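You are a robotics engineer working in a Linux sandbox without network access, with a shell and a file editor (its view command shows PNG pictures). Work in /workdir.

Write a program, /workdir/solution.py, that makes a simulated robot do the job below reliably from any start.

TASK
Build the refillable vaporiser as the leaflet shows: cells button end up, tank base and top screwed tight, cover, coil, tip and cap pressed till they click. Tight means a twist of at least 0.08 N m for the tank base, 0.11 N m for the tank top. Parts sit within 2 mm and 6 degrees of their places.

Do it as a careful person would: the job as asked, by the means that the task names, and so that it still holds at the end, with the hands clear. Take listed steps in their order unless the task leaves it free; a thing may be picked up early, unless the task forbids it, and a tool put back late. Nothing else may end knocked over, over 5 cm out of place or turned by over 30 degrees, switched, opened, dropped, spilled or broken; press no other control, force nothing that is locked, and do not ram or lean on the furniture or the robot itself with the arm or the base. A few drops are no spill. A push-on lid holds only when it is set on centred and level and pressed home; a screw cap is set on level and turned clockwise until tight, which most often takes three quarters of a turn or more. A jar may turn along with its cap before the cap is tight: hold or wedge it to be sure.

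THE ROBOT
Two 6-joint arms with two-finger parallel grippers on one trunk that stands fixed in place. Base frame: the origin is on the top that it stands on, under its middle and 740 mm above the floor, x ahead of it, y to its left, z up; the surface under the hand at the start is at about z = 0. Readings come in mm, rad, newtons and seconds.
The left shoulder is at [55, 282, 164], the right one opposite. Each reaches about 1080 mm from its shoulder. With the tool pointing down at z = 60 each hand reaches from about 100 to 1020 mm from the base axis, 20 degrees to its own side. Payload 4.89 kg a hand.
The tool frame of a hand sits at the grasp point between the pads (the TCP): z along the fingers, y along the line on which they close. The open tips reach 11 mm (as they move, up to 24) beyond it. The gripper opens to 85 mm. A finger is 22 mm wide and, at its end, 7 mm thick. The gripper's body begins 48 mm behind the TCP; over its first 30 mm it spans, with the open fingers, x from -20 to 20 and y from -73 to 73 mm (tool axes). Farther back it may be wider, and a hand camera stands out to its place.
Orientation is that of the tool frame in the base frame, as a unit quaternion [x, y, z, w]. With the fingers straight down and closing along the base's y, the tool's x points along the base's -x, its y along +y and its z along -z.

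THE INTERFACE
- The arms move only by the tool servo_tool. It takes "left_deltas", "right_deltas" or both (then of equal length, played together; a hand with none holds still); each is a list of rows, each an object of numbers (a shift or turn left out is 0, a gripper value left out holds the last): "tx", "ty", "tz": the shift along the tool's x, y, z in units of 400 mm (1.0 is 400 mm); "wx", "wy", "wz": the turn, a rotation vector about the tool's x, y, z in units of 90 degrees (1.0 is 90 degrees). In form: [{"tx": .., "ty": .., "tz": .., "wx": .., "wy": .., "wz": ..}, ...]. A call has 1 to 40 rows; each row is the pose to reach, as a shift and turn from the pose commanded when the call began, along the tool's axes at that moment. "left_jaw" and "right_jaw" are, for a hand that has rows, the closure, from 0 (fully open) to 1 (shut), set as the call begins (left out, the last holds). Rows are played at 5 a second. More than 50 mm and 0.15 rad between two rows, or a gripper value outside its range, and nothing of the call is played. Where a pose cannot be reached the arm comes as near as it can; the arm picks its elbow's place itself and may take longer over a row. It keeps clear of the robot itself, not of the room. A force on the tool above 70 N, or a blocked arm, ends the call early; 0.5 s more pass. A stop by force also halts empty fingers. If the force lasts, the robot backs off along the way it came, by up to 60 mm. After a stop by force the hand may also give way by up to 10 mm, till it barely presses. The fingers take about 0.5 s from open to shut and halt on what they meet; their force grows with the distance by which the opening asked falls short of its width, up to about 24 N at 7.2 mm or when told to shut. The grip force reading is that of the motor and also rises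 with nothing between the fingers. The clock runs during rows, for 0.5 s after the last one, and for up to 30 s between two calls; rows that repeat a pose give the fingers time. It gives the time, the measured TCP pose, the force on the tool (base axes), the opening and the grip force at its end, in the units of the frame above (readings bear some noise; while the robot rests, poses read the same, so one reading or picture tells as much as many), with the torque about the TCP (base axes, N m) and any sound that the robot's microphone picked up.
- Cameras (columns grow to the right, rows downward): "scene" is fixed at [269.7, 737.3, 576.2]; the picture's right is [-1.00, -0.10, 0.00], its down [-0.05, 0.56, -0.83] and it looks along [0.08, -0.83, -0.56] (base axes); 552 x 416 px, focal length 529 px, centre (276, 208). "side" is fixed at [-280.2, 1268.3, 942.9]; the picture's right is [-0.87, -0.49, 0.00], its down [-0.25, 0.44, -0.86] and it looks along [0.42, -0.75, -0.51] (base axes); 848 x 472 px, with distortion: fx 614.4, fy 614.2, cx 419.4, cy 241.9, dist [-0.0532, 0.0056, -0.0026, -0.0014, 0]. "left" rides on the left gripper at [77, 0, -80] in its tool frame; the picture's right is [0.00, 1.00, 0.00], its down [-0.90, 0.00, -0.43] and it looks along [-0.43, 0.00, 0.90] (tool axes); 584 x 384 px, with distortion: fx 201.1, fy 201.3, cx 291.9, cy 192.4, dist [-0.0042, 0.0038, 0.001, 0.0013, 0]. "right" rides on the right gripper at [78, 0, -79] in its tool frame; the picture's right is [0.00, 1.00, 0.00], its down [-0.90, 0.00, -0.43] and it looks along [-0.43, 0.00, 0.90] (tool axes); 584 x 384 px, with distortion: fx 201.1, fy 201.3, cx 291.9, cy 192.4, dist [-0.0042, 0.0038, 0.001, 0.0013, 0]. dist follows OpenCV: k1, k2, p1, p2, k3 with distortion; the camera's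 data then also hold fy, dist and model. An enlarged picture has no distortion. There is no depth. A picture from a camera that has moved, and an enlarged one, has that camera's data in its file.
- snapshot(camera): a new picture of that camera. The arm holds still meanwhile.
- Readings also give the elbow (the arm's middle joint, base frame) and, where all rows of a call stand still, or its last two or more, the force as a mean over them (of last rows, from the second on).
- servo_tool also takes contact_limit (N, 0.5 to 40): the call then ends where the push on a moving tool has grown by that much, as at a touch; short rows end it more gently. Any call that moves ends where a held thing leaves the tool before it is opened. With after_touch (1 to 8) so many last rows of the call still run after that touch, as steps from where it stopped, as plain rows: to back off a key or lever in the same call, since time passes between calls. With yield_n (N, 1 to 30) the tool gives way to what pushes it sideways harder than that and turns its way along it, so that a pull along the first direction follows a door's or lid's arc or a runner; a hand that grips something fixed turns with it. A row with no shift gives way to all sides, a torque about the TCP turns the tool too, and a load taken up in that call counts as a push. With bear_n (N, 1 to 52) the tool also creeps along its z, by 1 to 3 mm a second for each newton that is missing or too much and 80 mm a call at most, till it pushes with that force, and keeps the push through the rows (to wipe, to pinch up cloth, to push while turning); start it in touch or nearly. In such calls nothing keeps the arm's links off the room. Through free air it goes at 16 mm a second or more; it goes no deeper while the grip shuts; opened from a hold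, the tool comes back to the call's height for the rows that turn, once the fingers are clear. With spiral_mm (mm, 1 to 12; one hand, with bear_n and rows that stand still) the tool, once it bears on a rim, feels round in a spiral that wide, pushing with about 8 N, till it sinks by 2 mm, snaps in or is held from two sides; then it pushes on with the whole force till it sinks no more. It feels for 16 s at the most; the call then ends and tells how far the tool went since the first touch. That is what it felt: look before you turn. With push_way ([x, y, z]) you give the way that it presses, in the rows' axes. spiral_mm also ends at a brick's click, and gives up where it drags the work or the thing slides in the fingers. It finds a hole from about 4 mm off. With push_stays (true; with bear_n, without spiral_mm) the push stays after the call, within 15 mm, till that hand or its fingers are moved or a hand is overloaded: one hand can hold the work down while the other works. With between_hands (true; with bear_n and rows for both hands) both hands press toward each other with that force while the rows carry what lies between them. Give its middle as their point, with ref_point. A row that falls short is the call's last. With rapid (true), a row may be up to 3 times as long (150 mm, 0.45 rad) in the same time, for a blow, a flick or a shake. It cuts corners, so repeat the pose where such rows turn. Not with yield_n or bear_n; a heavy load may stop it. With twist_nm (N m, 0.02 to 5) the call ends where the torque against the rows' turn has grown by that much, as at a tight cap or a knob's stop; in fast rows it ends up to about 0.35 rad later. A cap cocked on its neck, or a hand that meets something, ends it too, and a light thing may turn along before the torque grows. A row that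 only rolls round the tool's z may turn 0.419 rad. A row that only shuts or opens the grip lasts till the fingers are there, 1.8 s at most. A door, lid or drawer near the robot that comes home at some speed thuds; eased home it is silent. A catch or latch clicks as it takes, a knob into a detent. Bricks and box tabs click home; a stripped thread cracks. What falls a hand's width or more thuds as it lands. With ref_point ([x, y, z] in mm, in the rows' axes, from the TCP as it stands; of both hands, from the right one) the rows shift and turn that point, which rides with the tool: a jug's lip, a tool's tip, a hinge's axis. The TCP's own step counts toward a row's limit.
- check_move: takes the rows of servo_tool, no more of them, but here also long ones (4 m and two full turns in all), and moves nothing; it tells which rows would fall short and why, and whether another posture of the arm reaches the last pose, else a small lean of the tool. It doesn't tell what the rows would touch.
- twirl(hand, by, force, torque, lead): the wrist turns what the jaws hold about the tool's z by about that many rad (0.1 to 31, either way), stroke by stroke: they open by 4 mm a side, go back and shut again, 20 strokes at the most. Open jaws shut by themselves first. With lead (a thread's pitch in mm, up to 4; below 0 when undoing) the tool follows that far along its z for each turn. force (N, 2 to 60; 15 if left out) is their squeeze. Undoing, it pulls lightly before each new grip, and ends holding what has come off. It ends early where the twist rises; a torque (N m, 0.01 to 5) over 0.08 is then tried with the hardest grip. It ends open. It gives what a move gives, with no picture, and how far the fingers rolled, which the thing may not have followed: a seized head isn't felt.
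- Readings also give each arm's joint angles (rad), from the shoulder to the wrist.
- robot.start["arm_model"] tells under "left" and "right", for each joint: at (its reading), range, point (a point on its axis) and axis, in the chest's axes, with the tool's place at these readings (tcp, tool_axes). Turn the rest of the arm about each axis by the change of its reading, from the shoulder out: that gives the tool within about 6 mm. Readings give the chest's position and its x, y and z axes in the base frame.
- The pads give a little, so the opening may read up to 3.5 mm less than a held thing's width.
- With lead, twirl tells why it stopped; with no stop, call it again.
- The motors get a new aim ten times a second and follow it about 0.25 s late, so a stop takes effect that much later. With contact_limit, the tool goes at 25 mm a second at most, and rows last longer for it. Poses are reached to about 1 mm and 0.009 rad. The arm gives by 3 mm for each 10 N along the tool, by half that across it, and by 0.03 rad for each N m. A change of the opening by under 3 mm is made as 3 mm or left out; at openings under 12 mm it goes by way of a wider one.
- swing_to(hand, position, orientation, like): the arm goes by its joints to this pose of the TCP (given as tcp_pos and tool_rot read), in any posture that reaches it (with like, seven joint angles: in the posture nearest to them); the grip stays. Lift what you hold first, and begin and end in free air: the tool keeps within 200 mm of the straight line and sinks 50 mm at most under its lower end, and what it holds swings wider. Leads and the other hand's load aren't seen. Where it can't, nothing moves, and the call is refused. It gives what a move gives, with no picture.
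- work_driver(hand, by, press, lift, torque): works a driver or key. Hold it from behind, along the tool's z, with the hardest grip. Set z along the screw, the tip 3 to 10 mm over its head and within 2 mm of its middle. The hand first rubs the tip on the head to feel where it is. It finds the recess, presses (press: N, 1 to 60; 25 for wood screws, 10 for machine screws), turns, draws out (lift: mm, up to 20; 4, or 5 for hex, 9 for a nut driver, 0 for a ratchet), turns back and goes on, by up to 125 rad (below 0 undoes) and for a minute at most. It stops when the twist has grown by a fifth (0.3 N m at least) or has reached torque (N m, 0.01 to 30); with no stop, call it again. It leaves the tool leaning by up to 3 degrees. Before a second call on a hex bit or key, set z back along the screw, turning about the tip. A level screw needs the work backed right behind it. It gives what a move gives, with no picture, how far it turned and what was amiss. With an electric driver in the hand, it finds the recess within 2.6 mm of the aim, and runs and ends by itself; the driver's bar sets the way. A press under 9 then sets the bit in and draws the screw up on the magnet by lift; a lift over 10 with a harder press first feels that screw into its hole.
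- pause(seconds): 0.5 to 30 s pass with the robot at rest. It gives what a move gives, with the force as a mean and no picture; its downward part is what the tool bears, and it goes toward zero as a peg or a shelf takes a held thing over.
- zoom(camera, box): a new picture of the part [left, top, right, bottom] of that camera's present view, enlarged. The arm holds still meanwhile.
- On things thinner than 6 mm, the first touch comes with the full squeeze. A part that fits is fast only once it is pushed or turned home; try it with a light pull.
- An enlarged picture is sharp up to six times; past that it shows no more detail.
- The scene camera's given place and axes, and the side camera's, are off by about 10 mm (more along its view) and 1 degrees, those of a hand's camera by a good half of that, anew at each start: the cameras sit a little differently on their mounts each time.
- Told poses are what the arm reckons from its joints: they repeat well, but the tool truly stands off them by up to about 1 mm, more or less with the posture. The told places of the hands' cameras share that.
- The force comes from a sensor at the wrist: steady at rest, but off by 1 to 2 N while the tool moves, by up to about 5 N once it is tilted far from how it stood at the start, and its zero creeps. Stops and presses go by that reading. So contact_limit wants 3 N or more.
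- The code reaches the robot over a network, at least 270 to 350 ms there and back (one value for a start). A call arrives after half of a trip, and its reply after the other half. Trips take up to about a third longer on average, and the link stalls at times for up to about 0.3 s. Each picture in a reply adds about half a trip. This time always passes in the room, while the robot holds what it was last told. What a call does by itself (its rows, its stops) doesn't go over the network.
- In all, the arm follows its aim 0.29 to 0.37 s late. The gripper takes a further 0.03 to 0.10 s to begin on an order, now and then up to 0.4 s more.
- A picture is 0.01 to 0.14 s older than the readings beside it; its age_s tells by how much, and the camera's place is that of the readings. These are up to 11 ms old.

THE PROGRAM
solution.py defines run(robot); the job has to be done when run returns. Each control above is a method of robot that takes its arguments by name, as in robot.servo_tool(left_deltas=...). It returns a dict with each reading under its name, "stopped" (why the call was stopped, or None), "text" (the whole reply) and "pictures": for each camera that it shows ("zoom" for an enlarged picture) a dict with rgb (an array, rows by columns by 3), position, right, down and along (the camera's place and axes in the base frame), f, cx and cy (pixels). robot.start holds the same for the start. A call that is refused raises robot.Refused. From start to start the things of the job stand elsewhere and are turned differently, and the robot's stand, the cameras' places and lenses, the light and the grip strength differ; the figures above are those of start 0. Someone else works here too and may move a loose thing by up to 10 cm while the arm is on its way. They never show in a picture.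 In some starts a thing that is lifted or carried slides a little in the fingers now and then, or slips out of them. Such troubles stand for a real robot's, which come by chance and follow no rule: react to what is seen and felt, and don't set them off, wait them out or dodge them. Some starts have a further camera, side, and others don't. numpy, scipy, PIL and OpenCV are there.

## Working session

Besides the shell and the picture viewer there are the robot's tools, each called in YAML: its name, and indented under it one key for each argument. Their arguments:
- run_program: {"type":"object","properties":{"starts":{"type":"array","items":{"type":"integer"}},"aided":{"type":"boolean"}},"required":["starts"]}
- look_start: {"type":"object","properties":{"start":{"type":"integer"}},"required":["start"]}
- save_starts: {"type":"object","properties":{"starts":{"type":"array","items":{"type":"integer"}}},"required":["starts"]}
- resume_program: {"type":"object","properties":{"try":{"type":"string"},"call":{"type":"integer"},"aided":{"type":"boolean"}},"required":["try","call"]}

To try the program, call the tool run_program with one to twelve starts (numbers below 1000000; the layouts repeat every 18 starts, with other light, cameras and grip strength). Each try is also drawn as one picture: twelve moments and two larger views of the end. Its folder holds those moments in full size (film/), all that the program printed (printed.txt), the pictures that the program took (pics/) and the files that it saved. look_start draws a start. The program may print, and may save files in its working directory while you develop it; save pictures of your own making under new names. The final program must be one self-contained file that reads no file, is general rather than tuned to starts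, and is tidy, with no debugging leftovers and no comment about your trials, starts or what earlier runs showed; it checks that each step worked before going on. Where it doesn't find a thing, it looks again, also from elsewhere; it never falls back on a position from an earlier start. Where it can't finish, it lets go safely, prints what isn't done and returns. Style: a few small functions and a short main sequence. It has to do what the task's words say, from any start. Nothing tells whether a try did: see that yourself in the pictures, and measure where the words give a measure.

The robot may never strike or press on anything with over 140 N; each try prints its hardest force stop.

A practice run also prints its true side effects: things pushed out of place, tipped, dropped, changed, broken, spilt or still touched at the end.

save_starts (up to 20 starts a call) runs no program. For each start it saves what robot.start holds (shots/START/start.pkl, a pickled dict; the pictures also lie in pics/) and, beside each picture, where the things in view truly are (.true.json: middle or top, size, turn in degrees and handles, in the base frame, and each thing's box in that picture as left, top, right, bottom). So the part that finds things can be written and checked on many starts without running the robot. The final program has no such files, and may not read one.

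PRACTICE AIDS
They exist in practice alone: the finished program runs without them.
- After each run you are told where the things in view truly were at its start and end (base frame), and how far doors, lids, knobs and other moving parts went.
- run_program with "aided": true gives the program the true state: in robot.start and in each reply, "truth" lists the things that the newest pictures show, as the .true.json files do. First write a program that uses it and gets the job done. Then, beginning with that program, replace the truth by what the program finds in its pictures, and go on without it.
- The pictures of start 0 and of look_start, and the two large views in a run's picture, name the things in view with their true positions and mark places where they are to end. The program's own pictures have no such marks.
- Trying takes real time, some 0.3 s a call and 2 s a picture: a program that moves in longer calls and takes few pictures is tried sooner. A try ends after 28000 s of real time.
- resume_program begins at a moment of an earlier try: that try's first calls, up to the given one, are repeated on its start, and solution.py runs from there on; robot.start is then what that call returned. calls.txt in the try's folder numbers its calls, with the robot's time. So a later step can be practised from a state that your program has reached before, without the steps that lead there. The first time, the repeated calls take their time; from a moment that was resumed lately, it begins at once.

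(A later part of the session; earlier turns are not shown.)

```bash
cd /workdir; cat src/10_geometry.py src/20_parts.py src/30_arm.py
```

```text
"""Builds the refillable vaporiser of the leaflet. Lengths are in mm, angles in rad."""
import copy
import itertools
import re
import time
from dataclasses import dataclass, field
from functools import cached_property, lru_cache

import cv2
import numpy as np
from numpy.linalg import inv, norm
from scipy import ndimage
from scipy.optimize import least_squares
from scipy.spatial import cKDTree
from scipy.spatial.transform import Rotation

X, Y, Z = np.eye(3)
DEG = np.pi / 180


class Setback(Exception):
    """A step went wrong in a way that a new look and a new try may mend."""


# ------------------------------------------------------------------ geometry

def vec(*values):
    return np.array(values, float)


def unit(v):
    return v / (norm(v, axis=-1, keepdims=True) + 1e-12)


def turn(rotation_vector):
    return cv2.Rodrigues(np.asarray(rotation_vector, float))[0]


def rotation_vector(R):
    return Rotation.from_matrix(R).as_rotvec()


def angle_between(a, b):
    return np.arccos(np.clip(unit(a) @ unit(b), -1, 1))


def pose(place=(0, 0, 0), axes=np.eye(3)):
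    T = np.eye(4)
    T[:3, :3], T[:3, 3] = axes, place
    return T


def carry(T, points):
    return points @ T[:3, :3].T + T[:3, 3]


def shifted(T, shift):
    return pose(shift) @ T


def turned(T, rotation, pivot):
    return pose(pivot, turn(rotation)) @ pose(-pivot) @ T


def heading(yaw, pitch=0.0):
    """Axes of a tool that points down and leans by pitch, its camera trailing."""
    return turn(yaw * Z) @ turn(-pitch * Y) @ np.diag([-1.0, 1.0, -1.0])


def yaw_of(direction):
    return np.arctan2(direction[1], direction[0])


def circle(count):
    return np.arange(count) * 2 * np.pi / count


def thinned(rows, count):
    """At most so many of the rows, spread evenly but without a pattern."""
    return rows[(np.arange(count) * 0.618034 % 1 * len(rows)).astype(int)] if len(rows) > count else rows


def between(a, b, step, turn_step=0.13):
    """Poses on the straight way from a to b, without a."""
    shift, rotation = b[:3, 3] - a[:3, 3], rotation_vector(b[:3, :3] @ a[:3, :3].T)
    count = int(max(norm(shift) / step, norm(rotation) / turn_step)) + 1
    return [pose(a[:3, 3] + k * shift, turn(k * rotation) @ a[:3, :3]) for k in np.arange(1, count + 1) / count]


# --------------------------------------------------------------------- parts

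class Turned:
    """A solid of revolution. Outside and bore are lists of (radius, height), from below upward."""

    def __init__(self, outside, bore=((0, 0),), at=(0, 0, 0), opaque=True):
        self.outside, self.bore, self.at, self.opaque = vec(*outside), vec(*bore), vec(*at), opaque

    def raised(self, shift):
        return Turned(self.outside, self.bore, self.at + shift, self.opaque)

    def contains(self, points):
        p = points - self.at
        r, z = np.hypot(p[..., 0], p[..., 1]), p[..., 2]
        outer = np.interp(z, self.outside[:, 1], self.outside[:, 0], left=0, right=0)
        return (r < outer) & (r >= np.interp(z, self.bore[:, 1], self.bore[:, 0]))

    def lines(self, eye):
        """Its circles, and its flanks as seen from the eye, as lists of points."""
        found = []
        for r, z in np.vstack([self.outside, self.bore]):
            a = np.linspace(0, 2 * np.pi, int(6 * r) + 1)
            found.append(np.c_[r * np.cos(a), r * np.sin(a), np.full(len(a), z)])
        eye = eye - self.at
        for (r0, z0), (r1, z1) in zip(self.outside, self.outside[1:]):
            if z1 - z0 > 1.5 and r0 == r1 and r0 < norm(eye[:2]):
                for a in yaw_of(eye) + np.arccos(r0 / norm(eye[:2])) * vec(1, -1):
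                    found.append(np.linspace(*(vec(r0 * np.cos(a), r0 * np.sin(a), z) for z in (z0, z1)), int(z1 - z0) + 1))
        return [line + self.at for line in found]

    def skin(self):
        heights = np.union1d(self.outside[:, 1], np.arange(self.outside[0, 1], self.outside[-1, 1], 3))
        rings = np.vstack([self.outside, np.c_[np.interp(heights, self.outside[:, 1], self.outside[:, 0]), heights]])
        return self.at + vec(*[(r * np.cos(a), r * np.sin(a), z) for r, z in rings for a in circle(24)])


class Block:
    """A box between two corners."""
    opaque = True

    def __init__(self, low, high):
        self.low, self.high = vec(*low), vec(*high)

    def raised(self, shift):
        return Block(self.low + shift, self.high + shift)

    def contains(self, points):
        return ((points > self.low) & (points < self.high)).all(-1)

    def lines(self, eye):
        corners = np.unique(vec(*itertools.product(*zip(self.low, self.high))), axis=0)
        return [np.linspace(a, b, int(norm(a - b) / 1.5) + 2)
                for a, b in itertools.combinations(corners, 2) if (a != b).sum() == 1]

    def skin(self):
        grid = vec(*itertools.product(*(np.linspace(a, b, int((b - a) / 3) + 2) for a, b in zip(self.low, self.high))))
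        return grid[~self.contains(grid)]


def ring(inner, outer, height, chamfer):
    return Turned([(outer - chamfer, 0), (outer, chamfer), (outer, height - chamfer), (outer - chamfer, height)],
                  [(inner + chamfer, 0), (inner, chamfer), (inner, height - chamfer), (inner + chamfer, height)])


class Mark:
    """The rim of a hole in a block: a circle, or a slot where it is stretched along x."""
    opaque = False

    def __init__(self, radius, at, stretch=0.0):
        self.radius, self.at, self.stretch = radius, vec(*at), stretch

    def raised(self, shift):
        return Mark(self.radius, self.at + shift, self.stretch)

    def contains(self, points):
        return np.zeros(points.shape[:-1], bool)

    def lines(self, eye):
        a = np.linspace(-np.pi / 2, np.pi / 2, int(3 * self.radius) + 1)
        half = np.c_[self.stretch + self.radius * np.cos(a), self.radius * np.sin(a), 0 * a]
        half = np.vstack([half, np.linspace(half[-1], -half[0], int(2 * self.stretch) + 1)[1:]])
        return [self.at + half, self.at - half]

    def skin(self):
        return np.zeros((0, 3))


def outline(pieces, eye, screens=()):
    """The edge points of a shape that the eye can see, and their directions."""
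    lines = [line for piece in pieces for line in piece.lines(eye) if len(line) > 1]
    points = np.vstack([(line[1:] + line[:-1]) / 2 for line in lines])
    ways = unit(np.vstack([np.diff(line, axis=0) for line in lines]))
    rays = points[:, None] + unit(eye - points)[:, None] * np.geomspace(0.5, 120, 34)[:, None]
    hidden = np.zeros(len(points), bool)
    for piece, into in [(piece, np.eye(4)) for piece in pieces] + list(screens):
        if piece.opaque:
            hidden |= piece.contains(carry(into, rays)).any(1)
    return points[~hidden], ways[~hidden]


@dataclass(eq=False)
class Part:
    """A part of the kit. Its frame lies at the middle of its foot, z up as it is built in."""
    name: str
    pieces: list
    colour: str
    seat: tuple = (0, 0, 0)         # where its foot ends, in the body's frame
    width: float = 0                # between the pads
    grip: float = 0                 # height of the fingertips over its foot
    squeeze: float = 9              # by how much the jaws are asked to undercut the width
    slack: float = 3                # how far over its seat it may rest once it has entered
    tamp: float = 0                 # the jaws' opening for pressing it down
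    clicks: bool = False
    twist: float = 0                # N m to screw it to
    tilts: tuple = (0, 90, 180)     # degrees, at which it can rest on the bench
    post: float = 0                 # height of the post that it is stored on
    flat: float = 0                 # the width to which the jaws squash it where no post keeps it round
    rim: float = 0                  # height over its seat of a rim on which it tends to hang
    patches: tuple = ()             # (colour, block) where it has another colour
    place: np.ndarray = None        # its pose on the bench, once it is found
    measured: bool = False          # whether that pose is from a close look
    brought: bool = False           # whether it has been carried to its seat
    laid: bool = False              # whether it lies on its seat
    mistaken: list = field(default_factory=list)        # places where it seemed to be and wasn't
    landings: list = field(default_factory=list)        # places where it has been set down
    balked: list = field(default_factory=list)          # poses of the tool in which taking it led to nothing

    def __post_init__(self):
        self.skin = np.vstack([piece.skin() for piece in self.pieces])
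        self.height = self.skin[:, 2].max()
        self.middle = Z * self.height / 2
        self.size = norm(self.skin - self.middle, axis=1).max()
        self.round = not isinstance(self.pieces[0], Block)
        self.seat = vec(*self.seat)
        self.headings = 24 if self.seat[0] == STACK else 2      # at which the fingers can bring it to its seat
        self.silhouettes = {}

    def absorb(self, part):
        self.pieces = self.pieces + [piece.raised(part.seat) for piece in part.pieces]
        self.__post_init__()

    def contains(self, points):
        return np.any([piece.contains(points) for piece in self.pieces], 0)

    def gripped_at(self):
        return (self.grip + fingertip(self.width)) * Z

    def girth(self):
        """Points a millimetre apart on its axis, or on that of its first block, where it is widest."""
        first = self.pieces[0]
        if not self.round:
            return (first.low + first.high) * (.5, .5, 0) + np.arange(first.high[2])[:, None] * Z
        widest = first.outside[first.outside[:, 0] == first.outside[:, 0].max(), 1]
        return np.arange(widest.min(), widest.max() + .1)[:, None] * Z

    def untried(self, tool):
        return all(norm((tool - T)[:3, 3]) > 10 or norm((tool - T)[:3, :3]) > .3 for T in self.balked)

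    def top(self):
        return carry(self.place, self.skin)[:, 2].max()

    def outposts(self, T):
        """A few points of its skin, at the pose T."""
        return carry(T, thinned(self.skin, 40))

    def resting(self, spot, axes, level=0.0):
        """Its pose with these axes and its middle over the spot."""
        T = pose(vec(*spot[:2], 0) - axes @ self.middle, axes)
        return shifted(T, (level - carry(T, self.skin)[:, 2].min()) * Z)

    def rests(self, spot):
        """The ways in which it may rest at a spot."""
        ways = [(0, 0, self.post)] * (self.post > 0)
        for tilt in self.tilts:
            count = 1 if self.round and tilt % 180 == 0 else 12 if self.size < 30 else 24
            ways += [(yaw, tilt * DEG, 0) for yaw in circle(count)]
        hinge = Y if self.round else X
        return [self.resting(spot, turn(yaw * Z) @ turn(tilt * hinge), level) for yaw, tilt, level in ways]

    def looks(self, eye, main_colour):
        """For each colour that the eye should see on it, that colour's weight and points; and points just beside it."""
        yaw = yaw_of(eye)
        key = round(angle_between(eye - self.middle, Z), 1), 0 if self.round else round(yaw * 6) / 6, main_colour
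        if key not in self.silhouettes:
            self.silhouettes[key] = self.silhouette(turn(key[1] * Z) @ turn(key[0] * Y), main_colour)
        groups, beside = self.silhouettes[key]
        spin = turn((key[1] - yaw) * self.round * Z)
        return [(colour, weight, group @ spin) for colour, weight, group in groups], beside @ spin

    def silhouette(self, axes, main_colour):
        steps = np.linspace(-1.25, 1.25, 41) * self.size
        plane = steps[:, None, None] * axes[:, 0] + steps[:, None] * axes[:, 1]
        depths = np.linspace(-self.size, self.size, 60)[:, None]
        rays = self.middle + plane[:, :, None] + unit(plane - 260 * axes[:, 2])[:, :, None] * depths
        inside = self.contains(rays)
        hit = inside.any(2)
        points = rays[hit][np.arange(hit.sum()), inside[hit].argmax(1)]
        colours = np.full(len(points), main_colour, object)
        for colour, block in self.patches if main_colour == self.colour else ():
            colours[block.contains(points)] = colour
        groups = [(colour, np.sqrt(count), thinned(points[colours == colour], 40))
                  for colour in sorted(set(colours) - {None}) if (count := (colours == colour).sum()) > 3]
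        beside = ndimage.binary_dilation(hit, iterations=3) & ~ndimage.binary_dilation(hit, iterations=2)
        return groups, thinned(self.middle + plane[beside], 40)


def band(colour, low, high):
    return colour, Block((-50, -50, low), (50, 50, high))


BAYS, STACK = (-28.0, -4.5), 25.8


def make_kit():
    """The body, and the other parts in the leaflet's order."""
    body = [Block((-42, -16, 0), (9, 16, 60)), Block((9.6, -16, 0), (42, 16, 76)),
            Mark(11, (STACK, 0, 76)), Mark(5.1, (STACK, 0, 76))] + [Mark(10.5, (x, 0, 60)) for x in BAYS]
    cell = [Turned([(8.3, 0), (9, .7), (9, 53.5), (9, 59.5), (9, 63.2), (8.3, 64), (7, 64), (4, 64), (4, 65)])]
    cover = [Block((-25.4, -16, 0), (25.4, 16, 14.5)), Block((-24.5, -15.1, 15.4), (24.5, 15.1, 15.4)),
             Mark(11, (0, 0, 0), stretch=11.8)]
    base = [Turned([(2.4, 0), (3.1, .7), (3.1, 4.5), (15, 4.5), (15, 14), (14.5, 14.5), (12.5, 14.5), (12.5, 21.1),
                    (11.4, 21.5), (11.4, 29.6), (10.5, 30.5)], [(0, 19), (6.2, 19), (6.2, 29.4), (7.3, 30.5)])]
    coil = [Turned([(5.2, 0), (6, .8), (6, 3.3), (6, 4.3), (6, 7), (6, 26), (5.1, 27)], [(0, 20), (3.1, 20), (3.1, 27)])]
    tube = [Turned([(14, 0), (14, 26)], [(11.6, 0), (11.6, 26)], opaque=False)]
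    top = [Turned([(9, 0), (9, 8.5), (11.4, 8.5), (11.4, 12), (15, 12), (15, 23.4), (14.4, 24)],
                  [(7.2, 0), (6.2, 1), (6.2, 9), (0, 9), (0, 17), (5.2, 17), (5.2, 22.9), (6.3, 24)])]
    tip = [Turned([(4.3, 0), (5, .7), (5, 6), (7.5, 6), (7.5, 21.2), (6.7, 22)], [(2.6, 0), (2.6, 21.1), (3.5, 22)])]
    cap = [Turned([(10.25, 0), (10.25, 12.6), (8.8, 14)], [(7.8, 0), (7.8, 12), (0, 12)])]
    cells = [Part(name, cell, "green", (x, 0, 6.3), 18, 55, patches=[band("dark", 53.5, 59.5), band(None, 62, 66)])
             for name, x in zip(("first cell", "second cell"), BAYS)]
    return [
        Part("body", body, "dark", tilts=(0,), patches=[("red", Block((-50, -50, -1), (9, 50, 60))), band(None, 76.5, 200)]),
        *cells,
        Part("cover", cover, "dark", (-16.5, 0, 60), 32, 4, slack=4, clicks=True),
        Part("tank base", base, "grey", (STACK, 0, 71.5), 25, 15.5, slack=6, twist=.15, tilts=(0, 21, 90, 103, 180),
             patches=[band("yellow", -1, 4.4)]),
        Part("air ring", [ring(12.8, 15.3, 7, .5)], "yellow", (STACK, 0, 86), 30.6, 1.2, tamp=26.5, tilts=(0,), post=14),
        Part("coil", coil, "grey", (STACK, 0, 92), 12, 13, slack=4, clicks=True, patches=[band("yellow", -1, 7)]),
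        Part("seal ring", [ring(11.6, 14.4, 3.6, .9)], "orange", (STACK, 0, 93), 28.8, -.5, squeeze=1.5, slack=4,
             tamp=17, tilts=(0,), post=14, flat=15.8, rim=9),
        Part("tube", tube, "glass", (STACK, 0, 96.6), 28, 12, tamp=20, tilts=(0, 90), patches=[band("table", -1, 25)]),
        Part("tank top", top, "dark", (STACK, 0, 111), 30, 13, slack=7, twist=.17, tilts=(0, 63, 90, 180)),
        Part("drip tip", tip, "grey", (STACK, 0, 129), 15, 9, slack=4, clicks=True),
        Part("dust cap", cap, "yellow", (STACK, 0, 140), 20.5, 3, squeeze=3, slack=6, clicks=True)]


# ------------------------------------------------------- the arms' geometry

SHOULDER = vec(60, -420, 164)
JOINT_LOW = vec(-2.9, -1.55, 0.25, -1.05, 0.35, -2.98)
JOINT_HIGH = vec(2.9, 1.85, 2.74, 4.65, 2.75, 2.98)
POLE = vec(*[(-0.25 * (z - 90), 0, z, 26) for z in range(110, 1000, 25)])        # spheres: x, y, z, radius
STAND = vec((0, 0, 15, 58), (0, 0, 55, 45), (60, -420, 0, 76), (60, 420, 0, 76), *POLE,
            *[(x, 0, 88, 30) for x in range(-110, 51, 20)])


def arm_spheres(joints, side):
    """For rows of joint angles: spheres (x, y, z, radius) that fill the arm, and the tool's poses."""
    pan, lift, elbow, wrist, bend, roll = (angle[:, None] for angle in np.atleast_2d(joints).T)
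    out, inward = np.cos(pan) * X + np.sin(pan) * Y, np.cos(pan) * Y - np.sin(pan) * X
    droop = lift + elbow - wrist
    link = np.cos(droop) * out - np.sin(droop) * Z
    along = np.sin(bend) * np.cross(inward, link) + np.cos(bend) * inward
    across = -np.cos(roll) * link - np.sin(roll) * np.cross(along, link)
    upper = 425 * (np.sin(lift) * out + np.cos(lift) * Z)
    fore = 392 * (np.sin(lift + elbow) * out + np.cos(lift + elbow) * Z)
    knee = SHOULDER + 7 * inward + upper
    hub = knee + fore + 127 * inward + 100 * link
    spheres = ([(SHOULDER + k * inward, 66) for k in (0, 70, 140)] + [(SHOULDER - 90 * Z + 0 * out, 64)]
               + [(SHOULDER + 138 * inward + k * upper, 56) for k in np.arange(1, 8) / 8]
               + [(knee + k * inward, 61) for k in (5, 70, 135)] + [(knee + k * fore, 45) for k in np.arange(1, 9) / 9]
               + [(knee + fore + k * inward, 47) for k in (-15, 35, 85, 130)] + [(hub - k * link, 47) for k in (50, 120)]
               + [(hub + k * along, 46) for k in (-15, 35, 85)])
    mirror = vec(1, -side, 1)
    tool = np.tile(np.eye(4), (len(out), 1, 1))
    tool[:, :3, 0], tool[:, :3, 2], tool[:, :3, 3] = across * mirror, along * mirror, (hub + 242 * along) * mirror
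    tool[:, :3, 1] = np.cross(tool[:, :3, 2], tool[:, :3, 0])
    return np.stack([np.c_[at * mirror, np.full(len(out), r)] for at, r in spheres], 1), tool


def joints_for(tool, side, limited=True):
    """The joint angles (elbow up) for a pose of the tool, or None."""
    mirror = vec(1, -side, 1)
    across, along = tool[:3, 0] * mirror, tool[:3, 2] * mirror
    hub = tool[:3, 3] * mirror - 242 * along - SHOULDER
    reach = np.sqrt(max(hub[0] ** 2 + hub[1] ** 2 - 134 ** 2, 0))
    pan = yaw_of(hub) - np.arctan2(134, reach)
    out, inward = vec(np.cos(pan), np.sin(pan), 0), vec(-np.sin(pan), np.cos(pan), 0)
    droop = np.arctan2(-along @ out, -along[2])
    link = np.cos(droop) * out - np.sin(droop) * Z
    far, high = reach - 100 * np.cos(droop), hub[2] + 100 * np.sin(droop)
    elbow = np.arccos(np.clip((far ** 2 + high ** 2 - 425 ** 2 - 392 ** 2) / (2 * 425 * 392), -1, 1))
    lift = np.arctan2(far, high) - np.arctan2(392 * np.sin(elbow), 425 + 392 * np.cos(elbow))
    roll = np.arctan2(-across @ np.cross(along, link), -across @ link)
    joints = vec(pan, lift, elbow, lift + elbow - droop, angle_between(along, inward), roll)
    return joints if not limited or (reach > 60 and (joints > JOINT_LOW).all() and (joints < JOINT_HIGH).all()) else None


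def fingertip(opening):
    """How far the fingertips reach beyond the grasp point."""
    return np.sqrt(57.5 ** 2 - (opening / 2 - 5.7) ** 2) - 33


def pad_spheres(opening):
    return vec(*[(x, side * (opening / 2 + 3.4), fingertip(opening) - back, 3.8)
                 for x in (-7.5, -2.5, 2.5, 7.5) for side in (-1, 1) for back in (3.5, 9, 15, 24, 33)])


def hand_spheres(opening):
    """Camera, palm, housing and finger links, in the tool's frame."""
    y, z = opening / 2, fingertip(opening)
    half = ([(0, 25, -68, 24), (0, 54, -84, 22), (-44, 6, -93, 18), (-44, 6, -117, 18)]
            + [(x, y + 10, z - back, 6) for x in (-3, 3) for back in (19, 27, 35)]
            + [(0, y + 16 + k * (40 - y), z - 48 - k * (z + 16), 16) for k in (0, .33, .67, 1)]
            + [(x, y + 8, z - 52, 13) for x in (-8, 8)])
    return vec((83, 0, -92, 33), (50, 0, -125, 18), (0, 0, -120, 44), (0, 0, -88, 40),
               *half, *[(x, -y, z, r) for x, y, z, r in half])


def finger_blocks(opening):
    y, z = opening / 2, fingertip(opening)
    return [Block((-11.5, low, -60), (11.5, low + 12, z + .5)) for low in (y - .3, -y - 11.7)]


def spheres_at(tools, spheres):
    places = np.einsum("nij,kj->nki", tools[:, :3, :3], spheres[:, :3]) + tools[:, None, :3, 3]
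    return np.dstack([places, np.broadcast_to(spheres[:, 3], places.shape[:2])])


def gap_between(a, b):
    """The least gap between two sets of spheres, for each row."""
    return (norm(a[..., :, None, :3] - b[..., None, :, :3], axis=-1) - a[..., :, None, 3] - b[..., None, :, 3]).min((-1, -2))
```

```bash
cd /workdir; cat src/50_motion.py src/60_planning.py
```

```text
# -------------------------------------------------------------------- motion

GIVE = 0.3      # mm by which the arm gives along the tool for each newton
BOARD_SLOPE = 0.51
TALLEST = 190   # that anything but a leaflet is taken to be
PARKED = vec(1.6, -0.05, 0.6, 3.1, np.pi / 2, 0)      # stretched upward, out of the other arm's way
ASIDE = vec(0, -0.35, 1.0, 0.65, np.pi / 2, 0)
MOST_STEPS = 30


class Bench:
    """What the arms have to keep clear of."""

    def __init__(self, parts):
        self.front_edge, self.back_wall, self.right_wall = -60.0, 630.0, -530.0
        self.unseen = (150, 600)                             # x and y beyond which the bench is out of sight
        self.rows = np.arange(-800.0, 1000.0, 4.0)
        self.board_edge = np.full(len(self.rows), 380.0)     # for each row, where a leaning leaflet begins
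        self.clutter = np.zeros((0, 3))
        self.level = 80.0       # till the bench is charted, anything may stand this high anywhere
        self.parts = parts      # the body, and the parts that are still loose
        self.tint = None        # of the bench top in the hand's pictures
        self.surveys = 0
        self.in_doubt = False   # whether all of this should be looked at anew
        self.tree = None

    def rebuild(self, without=()):
        clouds = [carry(part.place, part.skin) for part in self.parts if part.place is not None and part not in without]
        self.tree = cKDTree(np.vstack([self.clutter, vec(0, 0, 0)] + clouds))

    def admit(self, spheres):
        """Moves the walls back to where they leave room for spheres that are known to be free."""
        x, y, _, r = spheres.T
        self.back_wall, self.right_wall = max(self.back_wall, (x + r).max() + 4), min(self.right_wall, (y - r).min() - 4)

    def holds(self, spots):
        x, y = spots[..., 0], spots[..., 1]
        back = np.minimum(self.back_wall, np.interp(y, self.rows, self.board_edge))
        return (x > self.front_edge) & (x < back - 6) & (y > self.right_wall)

    def gap(self, spheres):
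        """For each row of spheres, the least gap to the room and to the things on the bench, up to 40 mm."""
        x, y, z, r = np.moveaxis(spheres, -1, 0)
        to_unseen = np.max([self.unseen[0] - x, self.unseen[1] - y, z - TALLEST], 0)
        gap = np.min([y - self.right_wall, self.back_wall - x, to_unseen], 0)
        edge = ndimage.minimum_filter1d(self.board_edge, 3)
        for aside in (0, -15, 15, -40, 40, -70, 70):
            ahead = np.interp(y + aside, self.rows, edge) - x
            board = np.maximum(0.89 * ahead + 0.45 * z, z - 270)
            gap = np.minimum(gap, np.hypot(np.maximum(board, 0), aside) + np.minimum(board, 0) * (aside == 0))
        low = z - r < TALLEST + 40
        gap[low] = np.minimum(gap[low], self.tree.query(spheres[low][:, :3], distance_upper_bound=120)[0])
        return np.minimum((gap - r).min(-1), 40)


class Hand:
    """An arm with its gripper and camera."""

    def __init__(self, robot, name, bench):
        self.robot, self.name, self.bench, self.side = robot, name, bench, 1 if name == "left" else -1
        self.mount, self.other = NOMINAL_MOUNT, None
        self.grasp = None                   # how it holds a part, while it does
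        self.clicked = self.tuned = False
        self.wariness = 0                   # further room that it leaves to the robot, once a move was cut short for that
        self.bumps = self.planning_since = 0
        self.lens = robot.start["pictures"][name]
        self.read(robot.start)
        self.aim = self.tool                # the pose last commanded, from which rows count

    def read(self, reply):
        self.tool = pose(reply[self.name + "_tcp_pos"], Rotation.from_quat(reply[self.name + "_tool_rot"]).as_matrix())
        self.force, self.torque = (vec(*reply[self.name + key]) for key in ("_contact_force", "_torque"))
        self.opening, self.grip_force = reply[self.name + "_gripper_width"], reply[self.name + "_gripper_force"]
        self.joints = joints_for(self.tool, self.side, limited=False)
        self.clicked |= bool(re.search("heard.*(snap|click)", reply["text"]))
        self.wariness += 6 * ("would meet" in reply["text"])

    def rows(self, poses):
        steps = [inv(self.aim) @ T for T in poses]
        return [dict(zip(("tx", "ty", "tz", "wx", "wy", "wz"),
                         np.r_[S[:3, 3] / 400, rotation_vector(S[:3, :3]) / (np.pi / 2)].tolist())) for S in steps]

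    def servo(self, poses, opening=None, **options):
        """Plays the poses, one a row. Returns the last reply."""
        if opening is not None:
            options[self.name + "_jaw"] = float(np.clip(1 - opening / 85, 0, 1))
        for first in range(0, len(poses), 40):
            batch = poses[first:first + 40]
            reply = self.robot.servo_tool(**{self.name + "_deltas": self.rows(batch)}, **options)
            self.read(reply)
            off = norm(self.tool[:3, 3] - batch[-1][:3, 3])
            if reply["stopped"] or off > 4.5 and "bear_n" not in options:
                self.aim = self.tool
                break
            if "bear_n" in options:
                push = np.clip(self.force[2], 0, options["bear_n"])
                self.aim = self.tool @ pose((min(push / 3, 1) + GIVE * push) * Z)
                break
            self.aim = between(batch[-1], self.tool, off / 3.5 + 1e-9)[0] if off < 2.5 else self.tool
        return reply

    def line(self, goal, step=30, **options):
        return self.servo(between(self.aim, goal, step) + [goal], **options)

    def rise(self, height):
        self.line(shifted(self.tool, height * Z), 15)

    def relax(self):
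        self.line(self.tool)

    def roll(self, angle, step, **options):
        """Turns about the axis of what it holds, else about its own; clockwise from above where the angle is positive."""
        count = int(abs(angle) / step) + 1
        turns = [angle * min(k / count, 1) for k in range(1, count + 3)]
        pivot, axis = (0 * Z, Z) if self.grasp is None else (self.grasp.hold[:3, 3], -self.grasp.hold[:3, 2])
        return self.servo([self.aim @ turned(np.eye(4), by * axis, pivot) for by in turns], **options)

    def jaws(self, opening):
        return self.servo([self.aim] * 2, opening)

    def pause(self, seconds=0.5):
        self.read(self.robot.pause(seconds=seconds))

    def zoom(self, corner, share):
        """An enlarged picture of a share of the camera's view, from a corner given in shares too."""
        box = np.r_[corner, corner + share] * np.tile(np.shape(self.lens["rgb"])[1::-1], 2)
        return View(self.robot.zoom(camera=self.name, box=box.tolist())["pictures"]["zoom"], self)

    def picture(self, points, margin):
        """An enlarged picture that holds the points, with a margin."""
        seen = carry(inv(self.tool @ self.mount), points)
        pixels = np.vstack([self.lens["f"] * (seen[:, :2] + side * margin) / np.maximum(seen[:, 2:], 1) for side in (-1, 1)])
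        shares = (pixels + (self.lens["cx"], self.lens["cy"])) / np.shape(self.lens["rgb"])[1::-1]
        share = np.clip(np.ptp(shares, axis=0).max(), 1 / 6, 1)
        return self.zoom(np.clip((shares.min(0) + shares.max(0) - share) / 2, 0, 1 - share), share)

    def spheres(self):
        arm, tools = arm_spheres(self.joints, self.side)
        hand = np.vstack([hand_spheres(self.opening), pad_spheres(self.opening)])
        return np.hstack([arm, spheres_at(tools, hand)])[0]

    def gaps(self, joints, opening, load=None, touching=False):
        """For rows of joint angles, the least gap to anything. Pads and load may be touching the bench top."""
        arm, tools = arm_spheres(joints, self.side)
        hand, tips = spheres_at(tools, hand_spheres(opening)), pad_spheres(opening)
        if load is not None:
            tips = np.vstack([tips, np.c_[load, np.full(len(load), 2.0)]])
        tips = spheres_at(tools, tips)
        moving = np.hstack([arm[:, 4:] + (0, 0, 0, 4), hand])
        lowest = np.hstack([moving[:, 7:]] + [tips] * (not touching))
        others = np.vstack([STAND + (0, 0, 0, 6), self.other.spheres() + (0, 0, 0, 20)])
        to_robot = np.min([gap_between(np.hstack([arm[:, 1:3], moving, tips[:, ::7]]), others),
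                           gap_between(np.hstack([arm[:, 22:], hand, tips[:, ::7]]), arm[:, :10]) - 24,
                           gap_between(arm[:, 4:11], POLE) - 36, gap_between(hand[:, :1], arm[:, 14:25])], 0)
        to_top = (lowest[..., 2] - lowest[..., 3]).min(1) + 5 - self.bench.level
        to_things = self.bench.gap(np.hstack([arm[:, 4:22] + (0, 0, 0, 14), moving[:, 18:], tips]))
        return np.min([to_things, to_top, to_robot - self.wariness], 0)

    def room(self, poses, opening, load=None):
        """The least gap at each of the tool's poses; far below zero where the arm doesn't reach."""
        joints = [joints_for(T, self.side) for T in poses]
        reached = np.array([j is not None for j in joints])
        gaps = np.full(len(poses), -999.0)
        if reached.any():
            gaps[reached] = self.gaps(vec(*[j for j in joints if j is not None]), opening, load, touching=True)
        return gaps

    def load(self):
        return np.zeros((0, 3)) if self.grasp is None else self.grasp.part.outposts(self.grasp.hold)

    def route(self, goal, opening):
        """Joint angles that lead to the goal through free air, or None."""
        def gaps(way):
            return self.gaps(way, opening, self.load())

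        def lifted(joints, height, aside=(0, 0)):
            tool = arm_spheres(joints, self.side)[1][0]
            low = carry(tool, np.vstack([pad_spheres(opening)[:, :3], self.load()]))[:, 2].min()
            higher = joints_for(shifted(tool, vec(*aside, max(height - low, 0))), self.side)
            return joints if higher is None else higher

        def detour():
            height, middle = chance.uniform(headroom, 330), (self.joints + goal) / 2 + chance.normal(0, .4, 6)
            up, down = (lifted(end, height, chance.normal(0, 25, 2)) for end in (self.joints, goal))
            return [up, np.clip(middle, JOINT_LOW, JOINT_HIGH), down]

        def rated(stops, margin):
            stops = [self.joints, *stops, goal]
            way = np.vstack([np.linspace(a, b, int(abs(b - a).max() / 0.025) + 2)[1:] for a, b in zip(stops, stops[1:])])
            gain = 0.4 * np.arange(len(way))
            needed = np.minimum(np.clip(min(first, last), 3, margin), np.minimum(first + gain, last + gain[::-1])) - 1.5
            if (gaps(way[::6]) < needed[::6]).any() or ((found := gaps(way)) < needed).any():
                return np.inf, way
            return len(way) + np.maximum(25 - found, 0).sum(), way
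        if goal is None:
            return None
        first, last = gaps(vec(self.joints, goal))
        near = norm((arm_spheres(goal, self.side)[1][0] - self.tool)[:2, 3]) < 115
        headroom = max(95, self.bench.parts[0].height + 15)
        chance = np.random.default_rng(self.bumps)
        plain = [[]] * int(near) + [[lifted(self.joints, z), lifted(goal, z)] for z in headroom + vec(0, 40, 90, 160)]
        for count, margin in ((0, 12), (40, 12), (0, 6), (150, 6))[self.bumps > 0:] if last >= -4 else ():
            ways = [detour() for _ in range(count)] or plain
            cost, way = min((rated(stops, margin) for stops in ways), key=lambda pair: pair[0])
            if cost < np.inf:
                return way
        return None

    def swing(self, joints, opening=None):
        """Goes through free air to the joint angles, setting the jaws on the way."""
        self.bench.rebuild()
        if (way := self.route(joints, max(self.opening, opening or 0))) is None:
            raise Setback(f"the {self.name} arm finds no free way")
        dense, poses = arm_spheres(way, self.side)[1], [self.aim]
        for k, (T, after) in enumerate(zip(dense, dense[1:])):
            step = inv(poses[-1]) @ after
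            longest = 25 if k < 4 or k > len(dense) - 6 else 43
            if norm(step[:3, 3]) > longest or norm(rotation_vector(step[:3, :3])) > 0.13:
                poses += between(poses[-1], T, 45, 0.14)
        reply = self.servo(poses[1:] + between(poses[-1], dense[-1], 45, 0.14) + [dense[-1]], opening)
        self.bumps = self.bumps + 1 if "force" in str(reply["stopped"]) else 0
        if reply["stopped"] or norm(self.tool[:3, 3] - dense[-1][:3, 3]) > 6:
            raise Setback(f"the {self.name} arm fell short: {reply['stopped'] or 'it keeps clear of the robot'}")

    def may_go(self, first, last, opening):
        """Whether there is a free way to the first pose, and the robot lets the arm take it and go on to the last."""
        if (way := self.route(joints_for(first, self.side), opening)) is None:
            return False
        poses = [*arm_spheres(way[::-(len(way) // 30 + 1)][::-1], self.side)[1], *between(first, last, 15)]
        return "short" not in self.robot.check_move(**{self.name + "_deltas": self.rows(poses[-40:])})["text"]

    def travel(self, goal, opening=None):
        self.swing(joints_for(goal, self.side), opening)

    def viewpoint(self, point, axes, distance, slant=0.0):
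        """The tool's pose for a look at a point, along a line that slants from the tool's z toward the fingers."""
        return pose(point - axes @ (self.mount[:3, 3] + distance * turn(-slant * Y) @ Z), axes)


# ------------------------------------------------------------------ planning

PITCHES = vec(-55, -40, -20, 0, 20, 35) * DEG
LEEWAY = 12             # by how much the jaws open wider than a part
ROLLING_OPENING = 58    # of the jaws while they turn back round a screw part
PATIENCE = 240          # seconds after which a search for a plan is given up


@dataclass
class Grasp:
    """A way to take a part."""
    part: Part
    tool: np.ndarray            # the tool's pose where it takes the part
    width: float
    pitch: float = 0            # of the tool, where it sets the part down
    gain: float = 0             # by how much the part stands more upright then
    for_building: bool = False
    hold: np.ndarray = None     # the part's pose in the tool's frame
    bias: np.ndarray = None     # from the hold as the camera makes it out to the true one
    landing: np.ndarray = None  # the tool's pose where it is planned to set the part down

    def __post_init__(self):
        self.hold = inv(self.tool) @ self.part.place
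        self.opening = self.width + LEEWAY
        self.squashed = self.part.flat > 0 and self.part.place[2, 3] < self.part.post / 2
        if self.squashed:
            self.width = self.part.flat


def raised_over(T, opening, height):
    """The tool's pose, drawn back and raised till the pads clear a height."""
    T = shifted(T, -40 * T[:3, 2] * (1, 1, 0))
    return shifted(T, max(height + 18 - carry(T, pad_spheres(opening)[:, :3])[:, 2].min(), 20) * Z)


def room_to_descend(hand, poses, opening, height, load=None):
    """For each of the tool's poses, the least gap on the way down to it from over a height."""
    ways = [(T, (T + (above := raised_over(T, opening, height))) / 2, above) for T in poses]
    return hand.room([T for way in ways for T in way], opening, load).reshape(-1, 3).min(1)


def handiness(hand, poses, gaps):
    """Rates poses by their room, and a little by how near they are to the arm's posture."""
    moves = [abs(joints_for(T, hand.side, limited=False) - hand.joints).max() for T in poses]
    return np.minimum(gaps, 18) + 0.1 * gaps - vec(*moves)


def upright_grasp(hand, part, least):
    """The best way to take a part as it is built in, or None."""
    poses = [part.place @ pose(part.gripped_at(), heading(yaw)) for yaw in circle(24 if part.round else 2)]
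    poses = [T for T in poses if T[2, 2] < -.9 and abs(T[2, 1]) < .1 and part.untried(T)]
    if poses:
        gaps = room_to_descend(hand, poses, part.width + LEEWAY, part.top())
        if gaps.max() >= least:
            best = poses[np.argmax(handiness(hand, poses, gaps) - 99 * (gaps < least))]
            return Grasp(part, best, part.width, for_building=True)
    return None


def sides(part):
    """The headings and widths at which the jaws can close on a part as it rests."""
    axes, widths = part.place[:3, :3].T, np.ptp(part.skin, axis=0)
    faces = [(yaw_of(axes[k]) + np.pi / 2 + half, widths[k]) for k in range(2 * part.round, 3) for half in circle(2)
             if abs(axes[k, 2]) < .1 and widths[k] < 70]
    flanks = circle(16) if abs(axes[2, 2]) > .99 else yaw_of(axes[2]) + circle(2)
    return faces + [(yaw, widths[0]) for yaw in flanks if part.round]


def firmest_hold(part, width, taken, left):
    """The pose in the fingers at which the pads cover most of a part's girth, and yet stay off the bench
    where it is taken and where it is left. These two are the tool's axes there."""
    axes, tip = taken.T @ part.place[:3, :3], fingertip(width)
    girth = part.girth() @ axes.T
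    places = vec(*itertools.product(range(-30, 31), [0], range(-35, 35))) + tip * Z - axes @ part.middle
    points = places[:, None] + girth
    covered = ramp(np.minimum(10.5 - abs(points[..., 0]), tip - points[..., 2]), 0, 2.5) * (points[..., 2] > tip - 25)
    corners = vec((-8, 0, tip - 4), (8, 0, tip - 4))
    heights = np.min([(corners @ up).min() - 3 - places @ up - (part.skin @ (up @ axes)).min()
                      for up in (taken[2], left[2])], 0)
    lever = norm(places + axes @ part.middle - (tip - 6) * Z, axis=1)
    best = np.argmax(np.minimum(covered.sum(1), 14) + 0.5 * np.minimum(heights, 3) - 0.1 * lever - 99 * (heights < .8))
    hold = pose(places[best], axes)
    free = gap_between(hand_spheres(width)[:4], np.c_[part.outposts(hold), np.zeros(40)]) > 0
    return hold if free and heights[best] >= .8 and covered[best].sum() > .3 * min(len(girth), 12) else None


def shifting_grasps(hand, part, least, skew=0.0):
    """Ways to take a part and set it down as upright as can be, best first. Jaws that come askew turn it as they shut."""
    options = []
    for (yaw, width), pitch in itertools.product(sides(part), PITCHES):
        ahead, aside, up = turn(-yaw * Z) @ part.place[:3, 2]
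        lean = np.arctan2(ahead, up) if abs(aside) < .5 else 2.0
        righted = [lean - np.clip(lean, -np.pi / 2, np.pi / 2)] if abs(lean) < 2.5 else [np.pi / 2, -np.pi / 2]
        for goal in {lean} if abs(aside) > .5 or skew else {lean, *righted}:
            last = pitch + (lean - goal + np.pi) % (2 * np.pi) - np.pi
            if PITCHES[0] - .02 < last < PITCHES[-1] + .02:
                options.append((yaw, width, pitch, last, abs(lean) - abs(goal)))
    found = []
    for yaw, width, pitch, last, gain in options:
        if (hold := firmest_hold(part, width, heading(yaw, pitch), heading(yaw, last))) is not None:
            T = turned(part.place @ inv(hold), skew * Z, carry(part.place, part.middle))
            if (gap := room_to_descend(hand, [T], width + LEEWAY, part.top())[0]) >= least and part.untried(T):
                found.append((min(gap, 12) + 30 * gain - 6 * max(abs(pitch), abs(last)), Grasp(part, T, width, last, gain)))
    return [grasp for _, grasp in sorted(found, key=lambda pair: -pair[0])]


def free_spots(bench, part):
    """Places in the middle of the bench with room round them, best first."""
    spots, body = grid(20), bench.parts[0]
    room = np.minimum(bench.tree.query(spots + 5 * Z)[0], distance_to([body], spots) - 40 * (part is not body))
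    handy = (bench.holds(spots + 90 * X) & (spots[..., 0] > 130) & (abs(spots[..., 1] - 20) < 290)
             & (norm(spots, axis=2) > 190) & (norm(spots - SHOULDER * (1, -1, 0), axis=2) > 320))
    merit = np.minimum(room, 75 + part.size) - 0.08 * norm(spots - (300, 60, 0), axis=2)
    merit -= 25 * sum(norm(spots - (*spot[:2], 0), axis=2) < 30 for spot in part.landings)
    roomy, best = handy & (room > part.size + 10), []
    for spot in spots[roomy][np.argsort(-merit[roomy])]:
        if all(norm(spot - other) > 35 for other in best):
            best.append(spot)
    return best[:40]


def leads_on(hand, part, place, least):
    """Whether the work could go on with the part at this place."""
    if part is hand.bench.parts[0]:
        return workable(hand, place, least)
    moved = copy.copy(part)
    moved.place = place
    if place[2, 2] > .9:
        return upright_grasp(hand, moved, least) is not None
    righting = [grasp for grasp in shifting_grasps(hand, moved, least) if grasp.gain > .3]
    return any(plan_landing(hand, grasp) for grasp in righting[:1])


def landings(hand, grasp):
    """Poses of the tool in which to set a part down on a free spot, best first."""
    part, hold = grasp.part, grasp.hold
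    for least, spot in itertools.product((10, 4), free_spots(hand.bench, part)):
        poses = [part.resting(spot, heading(yaw, grasp.pitch) @ hold[:3, :3]) @ inv(hold) for yaw in circle(16)]
        gaps = room_to_descend(hand, poses, grasp.opening, 2 * part.size, part.outposts(hold))
        for k in np.argsort(-handiness(hand, poses, gaps)):
            if time.process_time() > hand.planning_since + PATIENCE:
                return
            if gaps[k] >= least and leads_on(hand, part, poses[k] @ hold, least):
                yield poses[k]


def plan_landing(hand, grasp):
    """Notes where a part could be set down from this grasp. Returns whether there is such a place."""
    grasp.landing = next(landings(hand, grasp), None)
    return grasp.landing is not None


def choose_grasp(hand, part, checked=True):
    """The way to take a part: for building it in if there is room, else for shifting it first."""
    def within_reach(grasp):
        hand.bench.rebuild()
        verdict = not checked or hand.may_go(raised_over(grasp.tool, grasp.opening, part.top()), grasp.tool, grasp.opening)
        hand.bench.rebuild([part])
        return verdict
    hand.bench.rebuild([part])
    hand.planning_since = time.process_time()
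    for least, skew in ((4, 0), (1, 0), (-3, 0), (-3, .28), (-3, -.28)):
        grasp = part is not hand.bench.parts[0] and upright_grasp(hand, part, least - 4 * (part.flat > 0))
        if grasp and within_reach(grasp):
            return grasp
        for grasp in shifting_grasps(hand, part, least, skew)[:12]:
            if within_reach(grasp) and plan_landing(hand, grasp):
                return grasp
    part.place, part.balked = None, []
    raise Setback(f"there is no way to take the {part.name}")


def seat_poses(body_place, part, yaws):
    return [body_place @ pose(part.seat + part.gripped_at(), heading(yaw)) for yaw in yaws]


def seat_room(hand, poses):
    """For poses of the tool at a seat, the least gap there and where the camera looks down on that seat."""
    lookouts = [hand.viewpoint(T[:3, 3], T[:3, :3], LOOKING_DISTANCE) for T in poses]
    return np.minimum(hand.room(poses, 45), hand.room(lookouts, 45))


def free_roll(hand, T):
    """The range of turns about its own z, from this pose, through which the tool is free."""
    turns = np.arange(-60, 61) * 0.1
    joints = joints_for(T, hand.side, limited=False) - hand.side * turns[:, None] * np.eye(6)[5]
    gaps = hand.gaps(joints, ROLLING_OPENING, touching=True)
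    needed = np.where(turns > 0, 6, np.clip(gaps[60] - 1, 2, 6))        # the way back may be as narrow as it is here
    blocked = turns[(abs(joints[:, 5]) > JOINT_HIGH[5] - .1) | (gaps < needed)]
    return blocked[blocked < 0].max(initial=-6) + .1, blocked[blocked > 0].min(initial=6) - .1


def workable(hand, body_place, least):
    """Whether the hand can build all the remaining parts into a body that stands there."""
    for part in hand.bench.parts[1:]:
        poses = seat_poses(body_place, part, circle(part.headings))
        free = [T for T, gap in zip(poses, seat_room(hand, poses)) if gap >= least]
        if not any(not part.twist or np.ptp(free_roll(hand, T)) > 2 for T in free):
            return False
    return True


def seat_pose(hand, body, part):
    """The tool's best pose for bringing a part to its seat; for a screw, at the start of a long free turn."""
    hand.bench.rebuild([body, part])
    poses = seat_poses(body.place, part, circle(part.headings))
    gaps = seat_room(hand, poses)
    merit = handiness(hand, poses, gaps)
    for k in np.flatnonzero((gaps > 6) & (part.twist > 0)):
        merit[k] += 8 * min(free_roll(hand, poses[k])[1], 4)
    return poses[merit.argmax()]


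def lookouts(hand, point, wanted_yaw):
    """Two poses from which to measure what lies at a point: as straight from above as there is room for, and from aslant."""
    ways = vec(*itertools.product(wanted_yaw + circle(24), vec(0, -25, 20, -45, 35) * DEG, (0, .25, .5)))
    poses = [hand.viewpoint(point, heading(yaw, pitch), LOOKING_DISTANCE, slant) for yaw, pitch, slant in ways]
    rays = unit(vec(*[(T @ hand.mount)[:3, 3] for T in poses]) - point)
    sightlines = np.dstack([point + rays[:, None] * np.linspace(45, 180, 8)[:, None], np.full((len(rays), 8), 8.0)])
    unseen = np.minimum(hand.bench.gap(sightlines), gap_between(sightlines, np.vstack([STAND, hand.other.spheres()]))) < 0
    gaps = hand.room(poses, LOOKING_OPENING)
    merit = np.minimum(gaps, 14) - 999 * (gaps < 4) - 60 * unseen - 10 * abs(ways[:, 1])
    first = np.argmax(merit - 60 * np.arccos(rays[:, 2]) + 4 * np.cos(ways[:, 0] - wanted_yaw))
    apart = np.arccos(np.clip(rays @ rays[first], -1, 1))
    second = np.argmax(merit - 60 * abs(apart - .5) - 20 * np.arccos(rays[:, 2]) + 6 * np.cos(ways[:, 0] - ways[first, 0]))
    if gaps[first] < 4:
        raise Setback(f"the {hand.name} hand finds no place to look from")
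    return poses[first], poses[second]
```

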